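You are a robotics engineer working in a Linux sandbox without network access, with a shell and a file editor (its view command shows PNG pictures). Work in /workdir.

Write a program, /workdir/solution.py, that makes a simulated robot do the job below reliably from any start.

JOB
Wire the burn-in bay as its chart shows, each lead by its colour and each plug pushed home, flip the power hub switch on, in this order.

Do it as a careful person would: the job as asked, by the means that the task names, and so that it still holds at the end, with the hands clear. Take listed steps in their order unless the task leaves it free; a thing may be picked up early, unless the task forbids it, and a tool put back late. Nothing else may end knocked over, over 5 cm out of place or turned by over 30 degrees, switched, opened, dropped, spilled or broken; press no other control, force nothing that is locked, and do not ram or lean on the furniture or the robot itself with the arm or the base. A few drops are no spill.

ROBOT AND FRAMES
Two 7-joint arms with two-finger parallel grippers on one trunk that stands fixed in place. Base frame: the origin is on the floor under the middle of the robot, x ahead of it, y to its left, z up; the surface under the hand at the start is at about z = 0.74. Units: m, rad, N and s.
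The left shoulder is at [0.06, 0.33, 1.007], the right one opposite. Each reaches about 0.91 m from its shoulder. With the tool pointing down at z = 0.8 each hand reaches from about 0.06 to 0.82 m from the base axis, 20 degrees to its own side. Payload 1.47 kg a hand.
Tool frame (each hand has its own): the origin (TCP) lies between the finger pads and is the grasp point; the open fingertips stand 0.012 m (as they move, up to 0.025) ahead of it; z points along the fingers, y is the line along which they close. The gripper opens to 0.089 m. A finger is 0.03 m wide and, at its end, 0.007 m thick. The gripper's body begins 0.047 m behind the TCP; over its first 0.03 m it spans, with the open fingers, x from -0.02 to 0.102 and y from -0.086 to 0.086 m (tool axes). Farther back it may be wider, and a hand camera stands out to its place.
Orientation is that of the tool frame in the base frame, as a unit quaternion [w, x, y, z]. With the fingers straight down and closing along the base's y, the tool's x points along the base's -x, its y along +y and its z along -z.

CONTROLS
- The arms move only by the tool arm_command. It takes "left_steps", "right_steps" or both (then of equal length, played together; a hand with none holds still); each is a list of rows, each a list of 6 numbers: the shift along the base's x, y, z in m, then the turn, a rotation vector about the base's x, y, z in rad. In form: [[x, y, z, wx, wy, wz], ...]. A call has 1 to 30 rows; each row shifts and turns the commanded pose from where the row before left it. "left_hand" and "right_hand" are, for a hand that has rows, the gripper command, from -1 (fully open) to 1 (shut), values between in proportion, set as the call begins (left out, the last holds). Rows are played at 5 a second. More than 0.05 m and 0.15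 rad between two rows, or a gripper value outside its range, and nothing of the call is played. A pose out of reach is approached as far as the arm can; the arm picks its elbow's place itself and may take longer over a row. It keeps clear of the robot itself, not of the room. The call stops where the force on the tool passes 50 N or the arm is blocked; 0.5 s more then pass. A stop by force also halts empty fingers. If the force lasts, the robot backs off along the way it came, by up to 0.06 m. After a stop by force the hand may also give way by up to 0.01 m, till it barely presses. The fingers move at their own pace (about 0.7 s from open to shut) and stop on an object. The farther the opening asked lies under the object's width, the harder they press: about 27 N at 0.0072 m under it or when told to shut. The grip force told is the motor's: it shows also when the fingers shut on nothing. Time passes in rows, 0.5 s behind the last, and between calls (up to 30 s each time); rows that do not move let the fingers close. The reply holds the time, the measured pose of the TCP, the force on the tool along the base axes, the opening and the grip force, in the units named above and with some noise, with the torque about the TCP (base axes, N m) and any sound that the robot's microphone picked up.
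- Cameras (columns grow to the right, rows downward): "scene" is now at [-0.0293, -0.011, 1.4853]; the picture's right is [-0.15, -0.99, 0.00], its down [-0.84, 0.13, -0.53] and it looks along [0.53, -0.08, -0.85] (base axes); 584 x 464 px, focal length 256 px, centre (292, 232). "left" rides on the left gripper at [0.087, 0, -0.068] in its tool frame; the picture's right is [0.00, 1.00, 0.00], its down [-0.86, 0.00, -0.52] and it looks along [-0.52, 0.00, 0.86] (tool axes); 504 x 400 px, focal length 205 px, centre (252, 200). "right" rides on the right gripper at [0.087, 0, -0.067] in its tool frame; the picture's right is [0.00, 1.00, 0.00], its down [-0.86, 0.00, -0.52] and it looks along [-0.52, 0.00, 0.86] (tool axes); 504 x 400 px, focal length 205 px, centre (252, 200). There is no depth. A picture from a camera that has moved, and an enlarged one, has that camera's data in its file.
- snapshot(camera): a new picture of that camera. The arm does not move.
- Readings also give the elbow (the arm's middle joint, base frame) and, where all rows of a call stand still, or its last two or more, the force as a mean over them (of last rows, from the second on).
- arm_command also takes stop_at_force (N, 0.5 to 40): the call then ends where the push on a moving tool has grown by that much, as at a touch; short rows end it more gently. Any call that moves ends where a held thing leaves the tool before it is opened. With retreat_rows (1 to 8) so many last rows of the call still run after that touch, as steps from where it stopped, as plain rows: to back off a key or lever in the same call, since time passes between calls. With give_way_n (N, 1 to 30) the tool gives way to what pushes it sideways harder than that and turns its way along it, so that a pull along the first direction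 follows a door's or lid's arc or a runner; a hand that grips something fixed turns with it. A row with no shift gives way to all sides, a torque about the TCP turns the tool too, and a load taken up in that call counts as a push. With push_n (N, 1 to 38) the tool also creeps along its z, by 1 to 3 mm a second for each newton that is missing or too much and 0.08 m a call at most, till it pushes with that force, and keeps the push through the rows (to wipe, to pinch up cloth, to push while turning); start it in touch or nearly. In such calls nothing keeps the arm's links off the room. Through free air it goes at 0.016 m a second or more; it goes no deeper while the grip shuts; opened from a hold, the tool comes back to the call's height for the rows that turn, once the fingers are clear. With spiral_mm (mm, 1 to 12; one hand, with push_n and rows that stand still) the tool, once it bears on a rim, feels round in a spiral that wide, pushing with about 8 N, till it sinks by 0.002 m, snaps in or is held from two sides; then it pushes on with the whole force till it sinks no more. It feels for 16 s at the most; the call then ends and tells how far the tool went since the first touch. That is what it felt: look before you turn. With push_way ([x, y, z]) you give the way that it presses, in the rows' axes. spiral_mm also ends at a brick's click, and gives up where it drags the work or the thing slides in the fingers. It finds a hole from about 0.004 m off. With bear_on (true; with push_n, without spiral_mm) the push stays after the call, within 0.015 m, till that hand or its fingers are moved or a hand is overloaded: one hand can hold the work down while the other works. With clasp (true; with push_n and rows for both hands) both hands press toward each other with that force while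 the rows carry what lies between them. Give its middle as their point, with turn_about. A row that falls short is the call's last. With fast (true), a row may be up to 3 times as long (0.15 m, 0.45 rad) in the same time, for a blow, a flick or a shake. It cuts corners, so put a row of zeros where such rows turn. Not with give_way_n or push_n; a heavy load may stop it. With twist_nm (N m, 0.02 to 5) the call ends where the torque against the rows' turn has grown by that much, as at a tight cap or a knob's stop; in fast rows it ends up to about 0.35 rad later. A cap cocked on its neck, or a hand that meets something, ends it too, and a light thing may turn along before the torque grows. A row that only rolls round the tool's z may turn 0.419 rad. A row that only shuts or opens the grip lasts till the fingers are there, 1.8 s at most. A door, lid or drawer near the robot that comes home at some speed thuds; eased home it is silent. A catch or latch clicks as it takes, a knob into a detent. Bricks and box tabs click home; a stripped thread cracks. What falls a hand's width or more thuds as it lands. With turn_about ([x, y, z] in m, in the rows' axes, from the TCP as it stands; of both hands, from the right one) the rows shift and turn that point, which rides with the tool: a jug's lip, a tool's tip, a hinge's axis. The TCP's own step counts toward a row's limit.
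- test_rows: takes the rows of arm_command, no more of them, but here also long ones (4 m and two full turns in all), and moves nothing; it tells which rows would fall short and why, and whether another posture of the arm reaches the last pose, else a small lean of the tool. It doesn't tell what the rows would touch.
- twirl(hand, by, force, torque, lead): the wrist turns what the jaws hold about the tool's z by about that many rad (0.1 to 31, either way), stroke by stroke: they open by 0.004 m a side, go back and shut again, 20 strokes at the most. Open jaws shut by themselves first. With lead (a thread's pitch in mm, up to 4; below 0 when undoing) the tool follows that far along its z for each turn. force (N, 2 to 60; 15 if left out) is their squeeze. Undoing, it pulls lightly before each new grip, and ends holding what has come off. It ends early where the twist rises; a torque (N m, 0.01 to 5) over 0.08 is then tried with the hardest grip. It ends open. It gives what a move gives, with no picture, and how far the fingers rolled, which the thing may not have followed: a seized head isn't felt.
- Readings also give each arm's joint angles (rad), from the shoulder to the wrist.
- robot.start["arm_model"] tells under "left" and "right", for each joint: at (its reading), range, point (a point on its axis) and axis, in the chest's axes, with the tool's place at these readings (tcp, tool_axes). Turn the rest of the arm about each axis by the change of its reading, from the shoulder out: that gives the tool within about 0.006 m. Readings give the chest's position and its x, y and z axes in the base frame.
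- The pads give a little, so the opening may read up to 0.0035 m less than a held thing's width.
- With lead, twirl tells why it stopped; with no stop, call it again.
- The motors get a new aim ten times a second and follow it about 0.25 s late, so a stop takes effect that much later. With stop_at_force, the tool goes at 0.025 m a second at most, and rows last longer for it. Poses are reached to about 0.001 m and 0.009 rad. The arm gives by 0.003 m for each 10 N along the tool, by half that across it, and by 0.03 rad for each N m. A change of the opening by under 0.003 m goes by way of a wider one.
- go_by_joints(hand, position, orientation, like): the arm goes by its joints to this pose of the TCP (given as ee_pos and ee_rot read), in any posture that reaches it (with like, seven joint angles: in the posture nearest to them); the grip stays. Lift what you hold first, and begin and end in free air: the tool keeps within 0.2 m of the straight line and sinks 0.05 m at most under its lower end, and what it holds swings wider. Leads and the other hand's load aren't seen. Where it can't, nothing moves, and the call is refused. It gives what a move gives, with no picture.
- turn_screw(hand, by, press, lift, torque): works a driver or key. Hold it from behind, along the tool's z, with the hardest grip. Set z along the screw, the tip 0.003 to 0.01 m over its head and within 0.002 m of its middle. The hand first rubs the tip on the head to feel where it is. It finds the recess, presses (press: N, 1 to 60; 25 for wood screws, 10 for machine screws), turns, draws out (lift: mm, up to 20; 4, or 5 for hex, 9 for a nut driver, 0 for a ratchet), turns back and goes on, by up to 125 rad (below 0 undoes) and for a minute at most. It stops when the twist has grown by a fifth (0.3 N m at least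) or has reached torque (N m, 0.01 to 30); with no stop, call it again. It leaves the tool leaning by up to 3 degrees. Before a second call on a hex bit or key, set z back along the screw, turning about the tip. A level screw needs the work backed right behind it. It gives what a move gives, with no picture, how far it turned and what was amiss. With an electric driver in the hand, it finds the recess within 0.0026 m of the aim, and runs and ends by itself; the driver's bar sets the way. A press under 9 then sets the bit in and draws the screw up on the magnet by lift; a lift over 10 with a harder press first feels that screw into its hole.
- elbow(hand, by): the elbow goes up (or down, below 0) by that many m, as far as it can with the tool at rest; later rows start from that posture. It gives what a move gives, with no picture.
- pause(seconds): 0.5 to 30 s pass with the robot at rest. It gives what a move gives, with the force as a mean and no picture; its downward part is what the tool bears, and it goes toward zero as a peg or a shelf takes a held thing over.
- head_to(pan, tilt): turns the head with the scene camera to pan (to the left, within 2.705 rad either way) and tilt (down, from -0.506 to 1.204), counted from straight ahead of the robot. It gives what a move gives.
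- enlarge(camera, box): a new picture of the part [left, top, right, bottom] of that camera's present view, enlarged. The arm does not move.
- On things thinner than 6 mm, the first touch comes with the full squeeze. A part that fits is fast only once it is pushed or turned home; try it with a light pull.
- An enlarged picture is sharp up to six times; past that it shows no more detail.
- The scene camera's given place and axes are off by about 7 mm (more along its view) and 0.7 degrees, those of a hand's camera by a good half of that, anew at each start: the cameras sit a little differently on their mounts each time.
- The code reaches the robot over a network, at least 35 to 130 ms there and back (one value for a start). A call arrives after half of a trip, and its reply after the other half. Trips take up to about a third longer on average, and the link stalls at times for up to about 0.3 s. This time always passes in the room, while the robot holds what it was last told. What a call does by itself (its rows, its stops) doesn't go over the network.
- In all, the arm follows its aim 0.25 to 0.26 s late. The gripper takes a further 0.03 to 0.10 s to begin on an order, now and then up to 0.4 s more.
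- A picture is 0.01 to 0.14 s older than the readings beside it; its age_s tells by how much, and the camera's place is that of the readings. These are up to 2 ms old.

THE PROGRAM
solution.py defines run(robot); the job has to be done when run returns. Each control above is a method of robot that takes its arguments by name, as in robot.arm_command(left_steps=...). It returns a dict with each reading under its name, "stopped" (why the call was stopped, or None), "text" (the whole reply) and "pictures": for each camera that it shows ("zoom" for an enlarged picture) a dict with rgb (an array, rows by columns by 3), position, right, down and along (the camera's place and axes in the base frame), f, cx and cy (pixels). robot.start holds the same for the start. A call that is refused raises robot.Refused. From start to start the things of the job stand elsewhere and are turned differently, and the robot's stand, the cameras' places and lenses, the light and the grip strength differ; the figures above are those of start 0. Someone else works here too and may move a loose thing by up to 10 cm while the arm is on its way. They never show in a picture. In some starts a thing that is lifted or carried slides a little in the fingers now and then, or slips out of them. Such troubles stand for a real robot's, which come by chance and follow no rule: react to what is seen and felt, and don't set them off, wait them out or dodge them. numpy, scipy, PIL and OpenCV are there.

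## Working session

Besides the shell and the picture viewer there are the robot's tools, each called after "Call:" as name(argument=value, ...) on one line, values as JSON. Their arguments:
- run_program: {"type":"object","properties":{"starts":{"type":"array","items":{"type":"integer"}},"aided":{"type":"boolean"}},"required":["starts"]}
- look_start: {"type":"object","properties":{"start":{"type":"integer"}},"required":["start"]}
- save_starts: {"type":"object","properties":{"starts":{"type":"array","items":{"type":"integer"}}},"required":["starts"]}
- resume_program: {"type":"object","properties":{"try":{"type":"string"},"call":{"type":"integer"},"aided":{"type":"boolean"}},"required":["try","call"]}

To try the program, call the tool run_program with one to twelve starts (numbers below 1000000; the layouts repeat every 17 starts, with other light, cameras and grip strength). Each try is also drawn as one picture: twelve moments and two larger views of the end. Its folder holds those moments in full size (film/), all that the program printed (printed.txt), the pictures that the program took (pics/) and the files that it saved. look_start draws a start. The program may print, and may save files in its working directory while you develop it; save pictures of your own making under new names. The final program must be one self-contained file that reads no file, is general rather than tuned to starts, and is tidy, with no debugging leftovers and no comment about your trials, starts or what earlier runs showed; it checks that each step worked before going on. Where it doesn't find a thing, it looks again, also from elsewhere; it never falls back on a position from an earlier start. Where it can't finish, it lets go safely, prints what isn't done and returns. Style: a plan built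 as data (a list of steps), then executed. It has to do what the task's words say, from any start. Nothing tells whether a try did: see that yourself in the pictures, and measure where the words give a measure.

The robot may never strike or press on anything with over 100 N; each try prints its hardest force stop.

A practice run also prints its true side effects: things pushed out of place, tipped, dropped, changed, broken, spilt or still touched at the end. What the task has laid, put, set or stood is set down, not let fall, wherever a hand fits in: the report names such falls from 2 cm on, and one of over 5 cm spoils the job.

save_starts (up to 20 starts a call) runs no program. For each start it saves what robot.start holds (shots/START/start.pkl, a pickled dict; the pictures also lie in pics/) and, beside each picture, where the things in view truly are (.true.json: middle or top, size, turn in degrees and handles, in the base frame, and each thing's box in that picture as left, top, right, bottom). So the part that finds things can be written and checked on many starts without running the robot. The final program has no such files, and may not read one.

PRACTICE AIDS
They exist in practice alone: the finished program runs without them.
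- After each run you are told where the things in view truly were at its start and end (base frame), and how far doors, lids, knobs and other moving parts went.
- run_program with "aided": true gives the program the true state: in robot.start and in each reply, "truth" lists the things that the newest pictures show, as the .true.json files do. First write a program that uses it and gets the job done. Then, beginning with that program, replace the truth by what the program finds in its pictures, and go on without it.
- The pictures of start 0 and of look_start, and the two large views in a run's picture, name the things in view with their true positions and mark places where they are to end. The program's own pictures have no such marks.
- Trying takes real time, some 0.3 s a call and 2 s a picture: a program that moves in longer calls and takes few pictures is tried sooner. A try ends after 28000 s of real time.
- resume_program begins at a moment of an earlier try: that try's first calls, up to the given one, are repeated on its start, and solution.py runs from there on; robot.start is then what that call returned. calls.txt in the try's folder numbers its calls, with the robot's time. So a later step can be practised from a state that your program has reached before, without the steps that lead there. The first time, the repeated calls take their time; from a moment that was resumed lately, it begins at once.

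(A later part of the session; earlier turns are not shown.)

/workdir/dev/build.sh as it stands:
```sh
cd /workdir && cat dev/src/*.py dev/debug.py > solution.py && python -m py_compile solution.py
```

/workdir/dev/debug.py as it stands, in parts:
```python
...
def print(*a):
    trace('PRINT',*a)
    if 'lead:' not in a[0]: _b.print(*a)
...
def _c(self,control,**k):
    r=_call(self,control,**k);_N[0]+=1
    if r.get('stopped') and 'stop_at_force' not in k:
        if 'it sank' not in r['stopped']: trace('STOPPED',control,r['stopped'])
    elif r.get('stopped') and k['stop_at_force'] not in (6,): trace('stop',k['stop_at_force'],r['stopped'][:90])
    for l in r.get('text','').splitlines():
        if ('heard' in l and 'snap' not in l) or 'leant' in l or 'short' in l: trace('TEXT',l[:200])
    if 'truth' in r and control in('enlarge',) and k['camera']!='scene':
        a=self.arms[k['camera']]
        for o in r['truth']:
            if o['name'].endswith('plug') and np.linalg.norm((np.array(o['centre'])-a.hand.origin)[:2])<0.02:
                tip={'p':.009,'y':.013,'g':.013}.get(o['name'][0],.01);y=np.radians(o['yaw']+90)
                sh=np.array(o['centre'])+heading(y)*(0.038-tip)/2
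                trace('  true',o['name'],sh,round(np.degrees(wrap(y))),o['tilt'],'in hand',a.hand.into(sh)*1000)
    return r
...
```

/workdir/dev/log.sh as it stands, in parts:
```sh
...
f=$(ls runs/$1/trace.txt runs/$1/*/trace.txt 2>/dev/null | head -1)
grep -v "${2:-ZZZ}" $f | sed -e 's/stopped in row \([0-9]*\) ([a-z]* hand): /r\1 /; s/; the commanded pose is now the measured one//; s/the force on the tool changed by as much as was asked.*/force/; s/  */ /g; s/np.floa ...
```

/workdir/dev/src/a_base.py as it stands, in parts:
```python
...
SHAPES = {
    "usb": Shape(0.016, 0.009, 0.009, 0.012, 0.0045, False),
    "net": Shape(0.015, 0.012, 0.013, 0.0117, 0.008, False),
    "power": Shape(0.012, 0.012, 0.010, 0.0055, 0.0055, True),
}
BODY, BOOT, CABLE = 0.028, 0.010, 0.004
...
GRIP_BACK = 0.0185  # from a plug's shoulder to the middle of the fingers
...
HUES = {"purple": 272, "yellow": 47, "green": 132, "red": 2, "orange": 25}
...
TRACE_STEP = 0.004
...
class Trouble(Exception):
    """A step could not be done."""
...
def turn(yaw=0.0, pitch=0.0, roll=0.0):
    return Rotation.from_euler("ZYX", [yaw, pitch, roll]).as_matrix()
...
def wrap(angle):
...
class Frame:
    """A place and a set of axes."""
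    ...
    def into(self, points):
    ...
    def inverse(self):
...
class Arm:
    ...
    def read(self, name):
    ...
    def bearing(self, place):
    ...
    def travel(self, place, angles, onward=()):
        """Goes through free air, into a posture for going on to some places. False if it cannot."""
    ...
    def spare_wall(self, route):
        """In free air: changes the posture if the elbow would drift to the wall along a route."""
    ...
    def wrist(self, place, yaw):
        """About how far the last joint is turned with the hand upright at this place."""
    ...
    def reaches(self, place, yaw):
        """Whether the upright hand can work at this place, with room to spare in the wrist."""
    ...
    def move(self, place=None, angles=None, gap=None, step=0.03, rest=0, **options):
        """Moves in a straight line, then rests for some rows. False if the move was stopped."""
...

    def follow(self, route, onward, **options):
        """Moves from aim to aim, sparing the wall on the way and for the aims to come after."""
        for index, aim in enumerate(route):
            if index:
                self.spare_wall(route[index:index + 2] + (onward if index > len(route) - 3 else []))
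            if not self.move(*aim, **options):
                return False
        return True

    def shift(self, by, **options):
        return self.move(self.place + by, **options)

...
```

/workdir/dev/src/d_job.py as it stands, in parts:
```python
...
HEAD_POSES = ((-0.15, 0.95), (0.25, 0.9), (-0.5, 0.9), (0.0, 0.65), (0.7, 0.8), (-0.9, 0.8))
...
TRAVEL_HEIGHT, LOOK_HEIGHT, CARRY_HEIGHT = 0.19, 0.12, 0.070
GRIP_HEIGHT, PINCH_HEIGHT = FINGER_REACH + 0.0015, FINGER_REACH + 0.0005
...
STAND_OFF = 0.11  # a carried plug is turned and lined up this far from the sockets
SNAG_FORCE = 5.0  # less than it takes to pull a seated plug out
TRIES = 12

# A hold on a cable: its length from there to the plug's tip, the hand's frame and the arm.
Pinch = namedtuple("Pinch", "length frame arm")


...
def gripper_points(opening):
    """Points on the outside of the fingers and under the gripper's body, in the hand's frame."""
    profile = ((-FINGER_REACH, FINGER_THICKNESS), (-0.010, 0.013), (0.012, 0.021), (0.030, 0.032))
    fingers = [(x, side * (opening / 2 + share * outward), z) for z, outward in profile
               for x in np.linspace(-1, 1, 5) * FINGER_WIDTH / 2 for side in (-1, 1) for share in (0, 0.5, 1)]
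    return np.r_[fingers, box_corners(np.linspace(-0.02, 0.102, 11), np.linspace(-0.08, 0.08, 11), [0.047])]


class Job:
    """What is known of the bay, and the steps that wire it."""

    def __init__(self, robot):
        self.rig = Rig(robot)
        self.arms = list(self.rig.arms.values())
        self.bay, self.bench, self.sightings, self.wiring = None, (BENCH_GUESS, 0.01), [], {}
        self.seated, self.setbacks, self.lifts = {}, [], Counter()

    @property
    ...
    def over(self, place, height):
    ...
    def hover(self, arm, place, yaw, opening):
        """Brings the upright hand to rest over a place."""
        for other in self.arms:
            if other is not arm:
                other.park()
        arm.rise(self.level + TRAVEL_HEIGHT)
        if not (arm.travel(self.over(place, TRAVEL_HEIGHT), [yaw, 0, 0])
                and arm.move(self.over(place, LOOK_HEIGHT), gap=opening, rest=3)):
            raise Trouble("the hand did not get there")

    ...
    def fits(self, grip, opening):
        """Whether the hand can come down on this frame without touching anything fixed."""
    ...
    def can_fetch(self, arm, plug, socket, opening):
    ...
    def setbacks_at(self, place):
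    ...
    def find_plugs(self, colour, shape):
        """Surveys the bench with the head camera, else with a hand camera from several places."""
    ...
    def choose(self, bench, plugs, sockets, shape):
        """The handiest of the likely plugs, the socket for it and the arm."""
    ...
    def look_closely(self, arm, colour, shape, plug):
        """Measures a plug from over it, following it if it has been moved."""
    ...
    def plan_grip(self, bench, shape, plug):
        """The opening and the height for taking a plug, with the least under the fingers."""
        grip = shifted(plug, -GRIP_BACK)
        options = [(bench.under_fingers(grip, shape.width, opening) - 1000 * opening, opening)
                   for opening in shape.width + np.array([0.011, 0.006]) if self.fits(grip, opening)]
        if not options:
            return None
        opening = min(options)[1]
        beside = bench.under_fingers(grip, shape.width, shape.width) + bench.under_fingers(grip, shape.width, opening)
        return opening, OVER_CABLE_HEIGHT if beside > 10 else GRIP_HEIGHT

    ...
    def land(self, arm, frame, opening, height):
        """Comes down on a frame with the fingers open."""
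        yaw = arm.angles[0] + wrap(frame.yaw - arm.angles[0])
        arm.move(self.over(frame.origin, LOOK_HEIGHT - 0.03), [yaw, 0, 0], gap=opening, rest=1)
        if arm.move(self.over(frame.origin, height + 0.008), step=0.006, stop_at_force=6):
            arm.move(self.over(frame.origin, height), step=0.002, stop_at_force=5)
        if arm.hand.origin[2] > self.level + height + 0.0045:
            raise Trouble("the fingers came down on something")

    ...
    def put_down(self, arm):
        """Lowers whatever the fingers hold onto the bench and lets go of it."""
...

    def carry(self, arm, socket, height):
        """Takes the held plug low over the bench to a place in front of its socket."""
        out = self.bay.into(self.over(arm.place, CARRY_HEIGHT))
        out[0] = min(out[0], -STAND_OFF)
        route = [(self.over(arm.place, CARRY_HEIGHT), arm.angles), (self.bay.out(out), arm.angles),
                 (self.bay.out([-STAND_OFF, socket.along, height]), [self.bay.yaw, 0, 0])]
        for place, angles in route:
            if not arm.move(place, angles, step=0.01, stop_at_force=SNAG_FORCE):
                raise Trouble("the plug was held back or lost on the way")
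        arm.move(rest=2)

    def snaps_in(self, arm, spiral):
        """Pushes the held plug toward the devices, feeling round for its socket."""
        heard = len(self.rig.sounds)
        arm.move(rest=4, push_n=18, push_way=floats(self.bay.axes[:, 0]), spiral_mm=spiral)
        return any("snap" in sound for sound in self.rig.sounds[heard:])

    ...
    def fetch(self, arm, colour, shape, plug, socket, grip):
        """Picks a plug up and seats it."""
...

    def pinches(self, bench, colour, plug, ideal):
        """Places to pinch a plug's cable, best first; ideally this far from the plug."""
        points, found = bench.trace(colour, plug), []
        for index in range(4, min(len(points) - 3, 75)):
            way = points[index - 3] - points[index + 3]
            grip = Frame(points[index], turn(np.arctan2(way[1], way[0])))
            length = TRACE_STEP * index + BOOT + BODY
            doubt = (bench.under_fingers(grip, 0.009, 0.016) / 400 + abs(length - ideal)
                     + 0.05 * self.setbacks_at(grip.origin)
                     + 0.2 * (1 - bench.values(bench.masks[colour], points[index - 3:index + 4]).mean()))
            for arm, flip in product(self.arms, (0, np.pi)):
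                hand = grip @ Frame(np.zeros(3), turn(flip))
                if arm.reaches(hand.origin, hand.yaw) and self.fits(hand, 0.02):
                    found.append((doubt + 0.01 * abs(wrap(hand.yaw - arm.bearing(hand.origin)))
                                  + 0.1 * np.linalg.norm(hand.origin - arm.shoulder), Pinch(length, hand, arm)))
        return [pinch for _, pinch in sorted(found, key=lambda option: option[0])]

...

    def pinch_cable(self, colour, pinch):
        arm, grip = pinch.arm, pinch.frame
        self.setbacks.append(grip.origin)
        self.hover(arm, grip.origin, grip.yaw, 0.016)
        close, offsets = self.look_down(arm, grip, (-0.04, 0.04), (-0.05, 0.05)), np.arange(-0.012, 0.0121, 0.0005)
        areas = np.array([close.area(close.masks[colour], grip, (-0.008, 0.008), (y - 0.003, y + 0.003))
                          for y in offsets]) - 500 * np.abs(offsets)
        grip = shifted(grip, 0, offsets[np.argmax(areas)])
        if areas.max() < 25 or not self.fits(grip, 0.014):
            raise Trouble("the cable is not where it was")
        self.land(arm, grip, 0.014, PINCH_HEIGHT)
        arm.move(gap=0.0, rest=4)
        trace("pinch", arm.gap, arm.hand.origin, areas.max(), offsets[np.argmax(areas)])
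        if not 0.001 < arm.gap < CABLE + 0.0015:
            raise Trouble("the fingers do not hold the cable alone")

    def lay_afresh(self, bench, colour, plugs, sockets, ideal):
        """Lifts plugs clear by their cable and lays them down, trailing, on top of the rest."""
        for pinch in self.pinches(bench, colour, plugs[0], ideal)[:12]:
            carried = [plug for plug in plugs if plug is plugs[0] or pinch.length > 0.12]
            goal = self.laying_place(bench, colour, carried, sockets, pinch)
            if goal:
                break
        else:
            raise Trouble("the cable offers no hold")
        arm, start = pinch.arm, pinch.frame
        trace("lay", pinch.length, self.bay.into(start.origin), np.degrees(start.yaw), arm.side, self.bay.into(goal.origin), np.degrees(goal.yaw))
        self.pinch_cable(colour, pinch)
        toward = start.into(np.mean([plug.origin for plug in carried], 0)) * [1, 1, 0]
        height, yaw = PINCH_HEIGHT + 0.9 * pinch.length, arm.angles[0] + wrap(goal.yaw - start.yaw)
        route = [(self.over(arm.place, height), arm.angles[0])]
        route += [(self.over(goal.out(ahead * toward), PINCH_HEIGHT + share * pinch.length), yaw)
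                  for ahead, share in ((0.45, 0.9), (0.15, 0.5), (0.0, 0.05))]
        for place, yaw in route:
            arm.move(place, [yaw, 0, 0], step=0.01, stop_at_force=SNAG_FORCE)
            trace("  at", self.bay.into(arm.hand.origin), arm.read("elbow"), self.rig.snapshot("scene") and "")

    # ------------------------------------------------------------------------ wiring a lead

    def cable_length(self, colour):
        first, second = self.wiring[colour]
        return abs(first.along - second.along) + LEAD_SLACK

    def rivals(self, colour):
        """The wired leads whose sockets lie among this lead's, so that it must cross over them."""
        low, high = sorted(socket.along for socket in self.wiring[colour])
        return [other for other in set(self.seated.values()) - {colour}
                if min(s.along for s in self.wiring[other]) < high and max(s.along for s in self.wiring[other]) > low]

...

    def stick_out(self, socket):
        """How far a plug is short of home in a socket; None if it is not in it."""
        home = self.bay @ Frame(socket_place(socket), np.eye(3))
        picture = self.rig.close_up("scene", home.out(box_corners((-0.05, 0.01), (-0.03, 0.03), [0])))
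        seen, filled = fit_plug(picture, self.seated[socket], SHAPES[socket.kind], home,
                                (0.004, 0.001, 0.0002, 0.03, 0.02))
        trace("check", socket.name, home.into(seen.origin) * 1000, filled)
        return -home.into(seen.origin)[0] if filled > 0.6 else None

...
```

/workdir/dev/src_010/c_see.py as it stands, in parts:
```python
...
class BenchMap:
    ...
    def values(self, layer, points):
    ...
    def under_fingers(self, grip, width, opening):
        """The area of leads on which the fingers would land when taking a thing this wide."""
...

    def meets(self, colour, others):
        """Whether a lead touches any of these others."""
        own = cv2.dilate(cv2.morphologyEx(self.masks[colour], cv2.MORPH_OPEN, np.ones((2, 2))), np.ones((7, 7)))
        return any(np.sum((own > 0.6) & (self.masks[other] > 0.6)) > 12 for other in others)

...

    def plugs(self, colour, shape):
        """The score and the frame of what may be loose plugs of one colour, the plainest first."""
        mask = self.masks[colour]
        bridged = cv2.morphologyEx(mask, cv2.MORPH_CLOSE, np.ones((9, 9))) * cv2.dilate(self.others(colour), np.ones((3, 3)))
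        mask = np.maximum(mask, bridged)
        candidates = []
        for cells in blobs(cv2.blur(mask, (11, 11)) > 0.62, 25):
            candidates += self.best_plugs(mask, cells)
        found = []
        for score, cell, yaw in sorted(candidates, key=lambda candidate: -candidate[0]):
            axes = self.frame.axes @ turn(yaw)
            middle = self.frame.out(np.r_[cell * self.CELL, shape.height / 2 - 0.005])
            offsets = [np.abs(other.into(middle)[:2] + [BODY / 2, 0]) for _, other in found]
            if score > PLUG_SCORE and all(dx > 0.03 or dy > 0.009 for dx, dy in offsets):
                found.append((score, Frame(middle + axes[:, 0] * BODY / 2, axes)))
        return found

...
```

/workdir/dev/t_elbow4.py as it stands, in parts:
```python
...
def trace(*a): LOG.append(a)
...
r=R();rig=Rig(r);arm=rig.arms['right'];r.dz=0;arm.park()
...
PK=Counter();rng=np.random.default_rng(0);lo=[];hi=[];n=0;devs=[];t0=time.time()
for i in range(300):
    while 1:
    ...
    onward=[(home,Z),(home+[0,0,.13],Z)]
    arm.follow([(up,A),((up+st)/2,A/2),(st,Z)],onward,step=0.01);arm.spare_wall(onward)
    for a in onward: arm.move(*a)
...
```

```bash
cd /workdir && python - <<'E'
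p='dev/src/d_job.py';s=open(p).read()
def rep(a,b):
    global s
    assert s.count(a)==1,(s.count(a),a)
    s=s.replace(a,b)
rep('''# A hold on a cable: its length from there to the plug's tip, the hand's frame and the arm.
Pinch = namedtuple("Pinch", "length frame arm")
''','''LIFTING_LENGTH = 0.15  # a plug on a longer piece of cable is dragged, not lifted

# A hold on a cable: the length and the points from the plug to there, the hand's frame, the arm.
Pinch = namedtuple("Pinch", "length points frame arm")
''')
rep('''(0.012, 0.021), (0.030, 0.032))''','''(0.012, 0.021), (0.030, 0.033), (0.038, 0.038))''')
rep('''class Job:
''','''def dragged(points, goal):
    """Where the first link of a chain of points ends up when its last point is drawn to a goal."""
    links, chain = np.linalg.norm(np.diff(points, axis=0), axis=1), points.copy()
    for chain[-1] in np.linspace(points[-1], goal, 8):
        for index in reversed(range(len(links))):
            link = chain[index] - chain[index + 1]
            chain[index] = chain[index + 1] + link * min(1.0, links[index] / (np.linalg.norm(link) + 1e-9))
    return Frame(chain[0], turn(np.arctan2(*(chain[0] - chain[1])[1::-1])))


class Job:
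''')
rep('''        self.seated, self.setbacks, self.lifts = {}, [], Counter()
''','''        self.head_pose, self.seated, self.setbacks, self.lifts = HEAD_POSES[0], {}, [], 0
''')
rep('''        if not (arm.travel(self.over(place, TRAVEL_HEIGHT), [yaw, 0, 0])
''','''        if not (arm.travel(self.over(place, TRAVEL_HEIGHT), [yaw, 0, 0], [self.over(place, GRIP_HEIGHT)])
''')
rep('''        opening = min(options)[1]
        beside = bench.under_fingers(grip, shape.width, shape.width) + bench.under_fingers(grip, shape.width, opening)
''','''        opening = min(options)[1]
        beside = sum(bench.under_fingers(grip, shape.width, gap) for gap in (shape.width, opening))
''')
rep('''[yaw, 0, 0], gap=opening, rest=1)
''','''[yaw, 0, 0], gap=opening, rest=1)
        arm.spare_wall([(self.over(frame.origin, height), arm.angles)])
''')
a=s.index('    def carry(self');b=s.index('    def snaps_in(self')
s=s[:a]+'''    def carry(self, arm, socket, height):
        """Takes the held plug low over the bench to a place in front of its socket."""
        lifted, square = self.over(arm.place, CARRY_HEIGHT), np.array([self.bay.yaw, 0, 0])
        out = self.bay.out(np.minimum(self.bay.into(lifted), [-STAND_OFF, np.inf, np.inf]))
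        ready, home = self.bay.out([[-STAND_OFF, socket.along, height], [-GRIP_BACK, socket.along, height]])
        route = [(lifted, arm.angles), (out, arm.angles), ((out + ready) / 2, (arm.angles + square) / 2),
                 (ready, square)]
        onward = [(home, square), (self.over(home, TRAVEL_HEIGHT), square)]
        if not arm.follow(route, onward, step=0.01, stop_at_force=SNAG_FORCE):
            raise Trouble("the plug was held back or lost on the way")
        arm.move(rest=2)

'''+s[b:]
a=s.index('    def pinches(self');b=s.index('    def pinch_cable(self')
s=s[:a]+'''    def pinches(self, bench, colour, plug, least):
        """Places to pinch a plug's cable at least so far from the plug, the best first."""
        points, found = bench.trace(colour, plug), []
        for index in range(4, min(len(points) - 3, 75)):
            way = points[index - 3] - points[index + 3]
            grip = Frame(points[index], turn(np.arctan2(way[1], way[0])))
            length = TRACE_STEP * index + BOOT + BODY
            chain = np.r_[[self.over(plug.origin, CABLE / 2)], points[index % 8:index + 1:8]]
            doubt = (bench.under_fingers(grip, 0.009, 0.016) / 400 + length
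                     + 0.05 * self.setbacks_at(grip.origin)
                     + 0.2 * (1 - bench.values(bench.masks[colour], points[index - 3:index + 4]).mean()))
            for arm, flip in product(self.arms, (0, np.pi)):
                hand = grip @ Frame(np.zeros(3), turn(flip))
                if length > least and arm.reaches(hand.origin, hand.yaw) and self.fits(hand, 0.016):
                    found.append((doubt + 0.01 * abs(arm.wrist(hand.origin, hand.yaw))
                                  + 0.1 * np.linalg.norm(hand.origin - arm.shoulder),
                                  Pinch(length, chain, hand, arm)))
        return [pinch for _, pinch in sorted(found, key=lambda option: option[0])]

    def laying_place(self, bench, colour, plug, sockets, pinch):
        """Where to take a pinched cable so that its plug comes to lie in the open."""
        arm, start, lifted = pinch.arm, pinch.frame, pinch.length < LIFTING_LENGTH
        others, options = cv2.blur(bench.others(colour), (41, 41)), []
        anchors = [socket for socket, seated in self.seated.items() if seated == colour]
        yaw = arm.bearing(start.origin) + arm.wrist(start.origin, start.yaw)
        for x, y, swing in product(np.arange(-0.28, -0.07, 0.02), np.arange(-0.22, 0.45, 0.03),
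                                   np.arange(-3, 4) * np.pi / 8 if lifted else [0.0]):
            goal = Frame(self.over(self.bay.out([x, y, 0]), CABLE / 2), turn(yaw + swing))
            if arm.reaches(goal.origin, goal.yaw) and abs(yaw + swing - arm.bearing(goal.origin)) < np.pi:
                end = goal @ start.inverse() @ plug if lifted else dragged(pinch.points, goal.origin)
                depth, along, _ = self.bay.into(end.out([-BODY / 2, 0, 0]))
                reach = max([np.hypot(x, y - anchor.along) for anchor in anchors], default=0.0)
                cost = (np.linalg.norm(goal.origin - start.origin) + 0.1 * abs(swing)
                        + 5 * bench.values(others, end.out([[-BODY / 2, 0, 0]]))[0]
                        + 5 * max(0.0, reach + pinch.length - self.cable_length(colour))
                        + 3 * max(0.0, abs(depth + 0.19) - 0.07) + 3 * max(0.0, abs(along - 0.12) - 0.29)
                        + 0.03 * abs(wrap(end.yaw - self.bay.yaw)) + 0.1 * self.setbacks_at(end.origin))
                options.append((cost, goal, end))
        best = [(cost + 0.3 * (not any(self.can_fetch(other, end, socket, 0.04)
                                       for other in self.arms for socket in sockets)), goal)
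                for cost, goal, end in sorted(options, key=lambda option: option[0])[:60] if self.fits(goal, 0.02)]
        return min(best, key=lambda option: option[0])[1] if best else None

'''+s[b:]
a=s.index('    def lay_afresh(self');b=s.index('    # ------------------------------------------------------------------------ wiring a lead')
s=s[:a]+'''    def tow(self, bench, colour, plug, sockets, least):
        """Takes a plug into the open by its cable: lifted clear and laid down trailing, or dragged."""
        for pinch in self.pinches(bench, colour, plug, least)[:8]:
            goal = self.laying_place(bench, colour, plug, sockets, pinch)
            if goal:
                break
        else:
            raise Trouble("the cable offers no hold")
        arm, start = pinch.arm, pinch.frame
        trace("tow", pinch.length, self.bay.into(start.origin), np.degrees(start.yaw), arm.side, self.bay.into(goal.origin), np.degrees(goal.yaw))
        self.pinch_cable(colour, pinch)
        lift, toward = 0.9 * pinch.length, start.into(plug.origin) * [1, 1, 0]
        if pinch.length >= LIFTING_LENGTH:
            lift, toward = 0.05, np.zeros(3)
        angles = arm.angles + [wrap(goal.yaw - start.yaw), 0, 0]
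        route = [(self.over(arm.place, PINCH_HEIGHT + lift), arm.angles)]
        route += [(self.over(goal.out(ahead * toward), PINCH_HEIGHT + share * lift), angles)
                  for ahead, share in ((0.5, 1.0), (0.15, 0.55))]
        onward = [(self.over(goal.origin, height), angles) for height in (GRIP_HEIGHT + 0.002, TRAVEL_HEIGHT)]
        if arm.follow(route, onward, step=0.01, stop_at_force=SNAG_FORCE):
            arm.move(*onward[0], step=0.006, stop_at_force=SNAG_FORCE)

'''+s[b:]
a=s.index('    def rivals(self');b=s.index('    def stick_out(self')
s=s[:a]+'''    def barriers(self, colour, socket):
        """The wired leads that this lead has to cross over on the way out to a socket of its own."""
        def inside(other, end):
            return min(s.along for s in self.wiring[other]) < end.along < max(s.along for s in self.wiring[other])

        return [other for other in set(self.seated.values()) - {colour}
                if not inside(other, socket) and any(inside(other, end) for end in self.wiring[colour])]

    def plug_in(self, colour, sockets, bench, plugs):
        """Seats one more plug of a lead, or else makes one easier to get at."""
        shape = SHAPES[sockets[0].kind]
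        plug, socket, arm = self.choose(bench, plugs, sockets, shape)
        setbacks = self.setbacks_at(plug.origin)
        self.setbacks.append(plug.origin)
        trace(colour, len(plugs), self.bay.into(plug.origin), np.degrees(plug.yaw), socket.name, arm.side, setbacks)
        if setbacks % 3 != 2 and self.can_fetch(arm, plug, socket, shape.width):
            close, seen = self.look_closely(arm, colour, shape, plug)
            grip = self.plan_grip(close, shape, seen)
            crossed = max(close.crossing(set(HUES) - {colour}, colour, shape, seen, 0.0),
                          close.crossing(self.barriers(colour, socket), colour, shape, seen, 0.07))
            trace("seen", seen.origin, np.degrees(seen.yaw), grip and np.array(grip), crossed)
            if crossed and self.lifts < 3:
                self.lifts += 1
                return self.tow(bench, colour, plug, sockets, crossed + 0.02)
            if grip and self.can_fetch(arm, seen, socket, grip[0]):
                return self.fetch(arm, colour, shape, seen, socket, grip)
        return self.tow(bench, colour, plug, sockets, 0.0)

    def wire(self, colour):
        self.setbacks, self.lifts = [], 0
        for _ in range(TRIES):
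            empty = [socket for socket in self.wiring[colour] if socket not in self.seated]
            bench, plugs = self.find_plugs(colour, SHAPES[empty[0].kind]) if empty else (None, [])
            if not plugs:
                return
            try:
                self.plug_in(colour, empty, bench, plugs)
            except Trouble as trouble:
                print(f"{colour} lead: {trouble}")
            for arm in self.arms:
                self.put_down(arm)

'''+s[b:]
open(p,'w').write(s)

p='dev/src/c_see.py';s=open(p).read()
a=s.index('    def meets(self');b=s.index('    def plugs(self')
s=s[:a]+'''    def crossing(self, others, colour, shape, plug, length):
        """How far behind its tip these other leads last lie over a plug or this much of its cable."""
        points = np.r_[plug.out(np.outer(np.arange(shape.tip / 2, -BODY - BOOT, -TRACE_STEP), [1, 0, 0])),
                       self.trace(colour, plug)[:int(length / TRACE_STEP)]]
        points = np.linspace(points[:-1], points[1:], 4, endpoint=False, axis=1).reshape(-1, 3)
        bare = self.values(cv2.dilate(self.masks[colour], np.ones((2, 2))), points) < 0.3
        hits = [np.flatnonzero(bare & (self.values(self.masks[other], points) > 0.7)) for other in others]
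        return max([hit[-1] * TRACE_STEP / 4 for hit in hits if len(hit) >= 2], default=0.0)

'''+s[b:]
open(p,'w').write(s)

p='dev/src/a_base.py';s=open(p).read()
a=s.index('    def follow(self');b=s.index('    def shift(self, by')
s=s[:a]+'''    def follow(self, route, onward, **options):
        """Moves from aim to aim, sparing the wall from there on and for the aims to come after."""
        for index, aim in enumerate(route):
            if not self.move(*aim, **options):
                return False
            self.spare_wall((route + onward)[index + 1:index + 3])
        return True

'''+s[b:]
open(p,'w').write(s)
p='dev/debug.py';s=open(p).read()
s=s.replace("    if 'truth' in r and control","    if 'right_elbow' in r and r['right_elbow'][1]<-0.345 and _N[0]>2: trace('ELBOW',control,np.array(r['right_elbow']),np.array(r['right_ee_pos']))\n    if 'truth' in r and control")
open(p,'w').write(s)
E
sed -i 's/arm.follow(\[(up,A),((up+st)\/2,A\/2),(st,Z)\],onward,step=0.01);arm.spare_wall(onward)/arm.follow([(up,A),((up+st)\/2,A\/2),(st,Z)],onward,step=0.01)/; s/range(300)/range(120)/' dev/t_elbow4.py; python dev/t_elbow4.py | sed 's/np.float64//g' | tail -8 | cut -c1-200; cat dev/t_plan.py
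```

```text
[ 0.43 -0.06] d 0.46 yaw -1.3 0.545 -0.351 -0.344 179 186 [array([-0.33, -0.33]), array([-0.33, -0.32])]
[0.48 0.05] d 0.56 yaw -0.2 0.545 -0.351 -0.345 215 222 [array([-0.33, -0.33]), array([-0.33, -0.33]), array([-0.33, -0.32])]
[ 0.45 -0.07] d 0.47 yaw 1.0 0.545 -0.351 -0.344 179 186 [array([-0.33, -0.32])]
[-0.345 -0.342 -0.335 -0.313] [-0.162 -0.065 -0.041] 25 [[ 0.     0.     0.     0.006  0.023]
 [-0.021 -0.002  0.     0.     0.   ]] 0.23418346405029297 [-0.488 -0.323  0.4    1.958  0.124  1.483 -0.118] [ 0.028 -0.29   1.3  ]
Counter({((-0.5), (-0.3), (0.4)): 120})
# offline: plan a re-lay on a survey.  t_plan.py run call colour wired...
exec(open('/workdir/dev/env.py').read())
from pc import picmap
from sv import calib
trace=lambda *a:print(*a)
class R:
    start=pickle.load(open('/workdir/shots/0/start.pkl','rb'))
W={'purple':(0,1),'yellow':(2,4),'green':(6,12),'red':(3,8),'orange':(10,13)}
ims=[]
for spec in sys.argv[1:]:
    run,c,col,wired,ideal=spec.split(',');job=Job(R());job.bay,err=calib(run);pm=picmap('/workdir/runs/'+run)
    job.wiring={k:[SOCKETS[i] for i in v] for k,v in W.items()}
    job.seated={s:k for k in W if k[0] in wired for s in job.wiring[k]}
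    for ch in wired:
        if ch.isdigit(): job.seated[job.wiring[col][int(ch)]]=col
    k=max(q for q in pm if q<=int(c));b=BenchMap(Picture(load(pm[k][:-4]),'scene',err['scene']),job.bay,job.seated)
    socks=[s for s in job.wiring[col] if s not in job.seated];sh=SHAPES[KIND[col]];ps=b.plugs(col,sh)
    plug,sock,arm=job.choose(b,ps,socks,sh);both=[plug]+[t for _,t in ps if t is not plug][:len(socks)-1]
    print(spec,job.bay.into(plug.origin),sock.name,arm.side,'meets',b.meets(col,job.rivals(col)),job.rivals(col));t0=time.time()
    for pinch in job.pinches(b,col,plug,float(ideal) or job.cable_length(col)/2+BODY+BOOT)[:12]:
        carried=[p for p in both if p is plug or pinch.length>0.12];goal=job.laying_place(b,col,carried,socks,pinch)
        if goal: break
    print(pinch.length,pinch.arm.side,time.time()-t0);T=goal@pinch.frame.inverse()
    ims.append(drawmap(b,[pinch.frame@Frame([0.014,0,0],np.eye(3)),goal@Frame([0.014,0,0],np.eye(3))]+[T@p for p in carried],[T.out(b.trace(col,plug))])[:440,:,::-1])
while len(ims)%2: ims.append(ims[0]*0)
cv2.imwrite('/workdir/dev/g.png',np.vstack([np.hstack(ims[i:i+2]) for i in range(0,len(ims),2)]))
```

```bash
cd /workdir && ls && ls dev dev/src runs && wc -l dev/src/*.py && cat dev/build.sh
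```

```text
__pycache__
dev
pics
runs
shots
solution.py
start0
dev:
042_left.png
ba0.py
build.sh
d_job_009.py
debug.py
env.py
exp1.py
exp2.py
exp3.py
g.png
g1.png
g2.png
grid.py
kin.py
lay.py
lib0.py
lib1.py
log.sh
m0.png
m1.png
m2.png
mont.py
pc.py
pic.py
src
src_010
surv.py
sv.py
sv2.py
t_cal.py
t_elbow.py
t_elbow2.py
t_elbow3.py
t_elbow4.py
t_fit.py
t_guess.py
t_hand.py
t_hand2.py
t_hand3.py
t_hover.py
t_hsv.py
t_len.py
t_map.py
t_plan.py
t_see.py
x0.npy

dev/src:
a_base.py
b_bay.py
c_see.py
d_job.py

runs:
002_start1
003_start0
004_start0
005_start0
006_start0
006_start13
006_start8
007_start12
007_start14
008_start1
008_start12
009_start1
009_start12
009_start14
009_start7
010_start1
010_start14
010_start2
010_start4
010_start7
010_start9
011_start14
012_start9
013_start14
013_start2
  395 dev/src/a_base.py
  190 dev/src/b_bay.py
  265 dev/src/c_see.py
  589 dev/src/d_job.py
 1439 total
cd /workdir && cat dev/src/*.py dev/debug.py > solution.py && python -m py_compile solution.py
```

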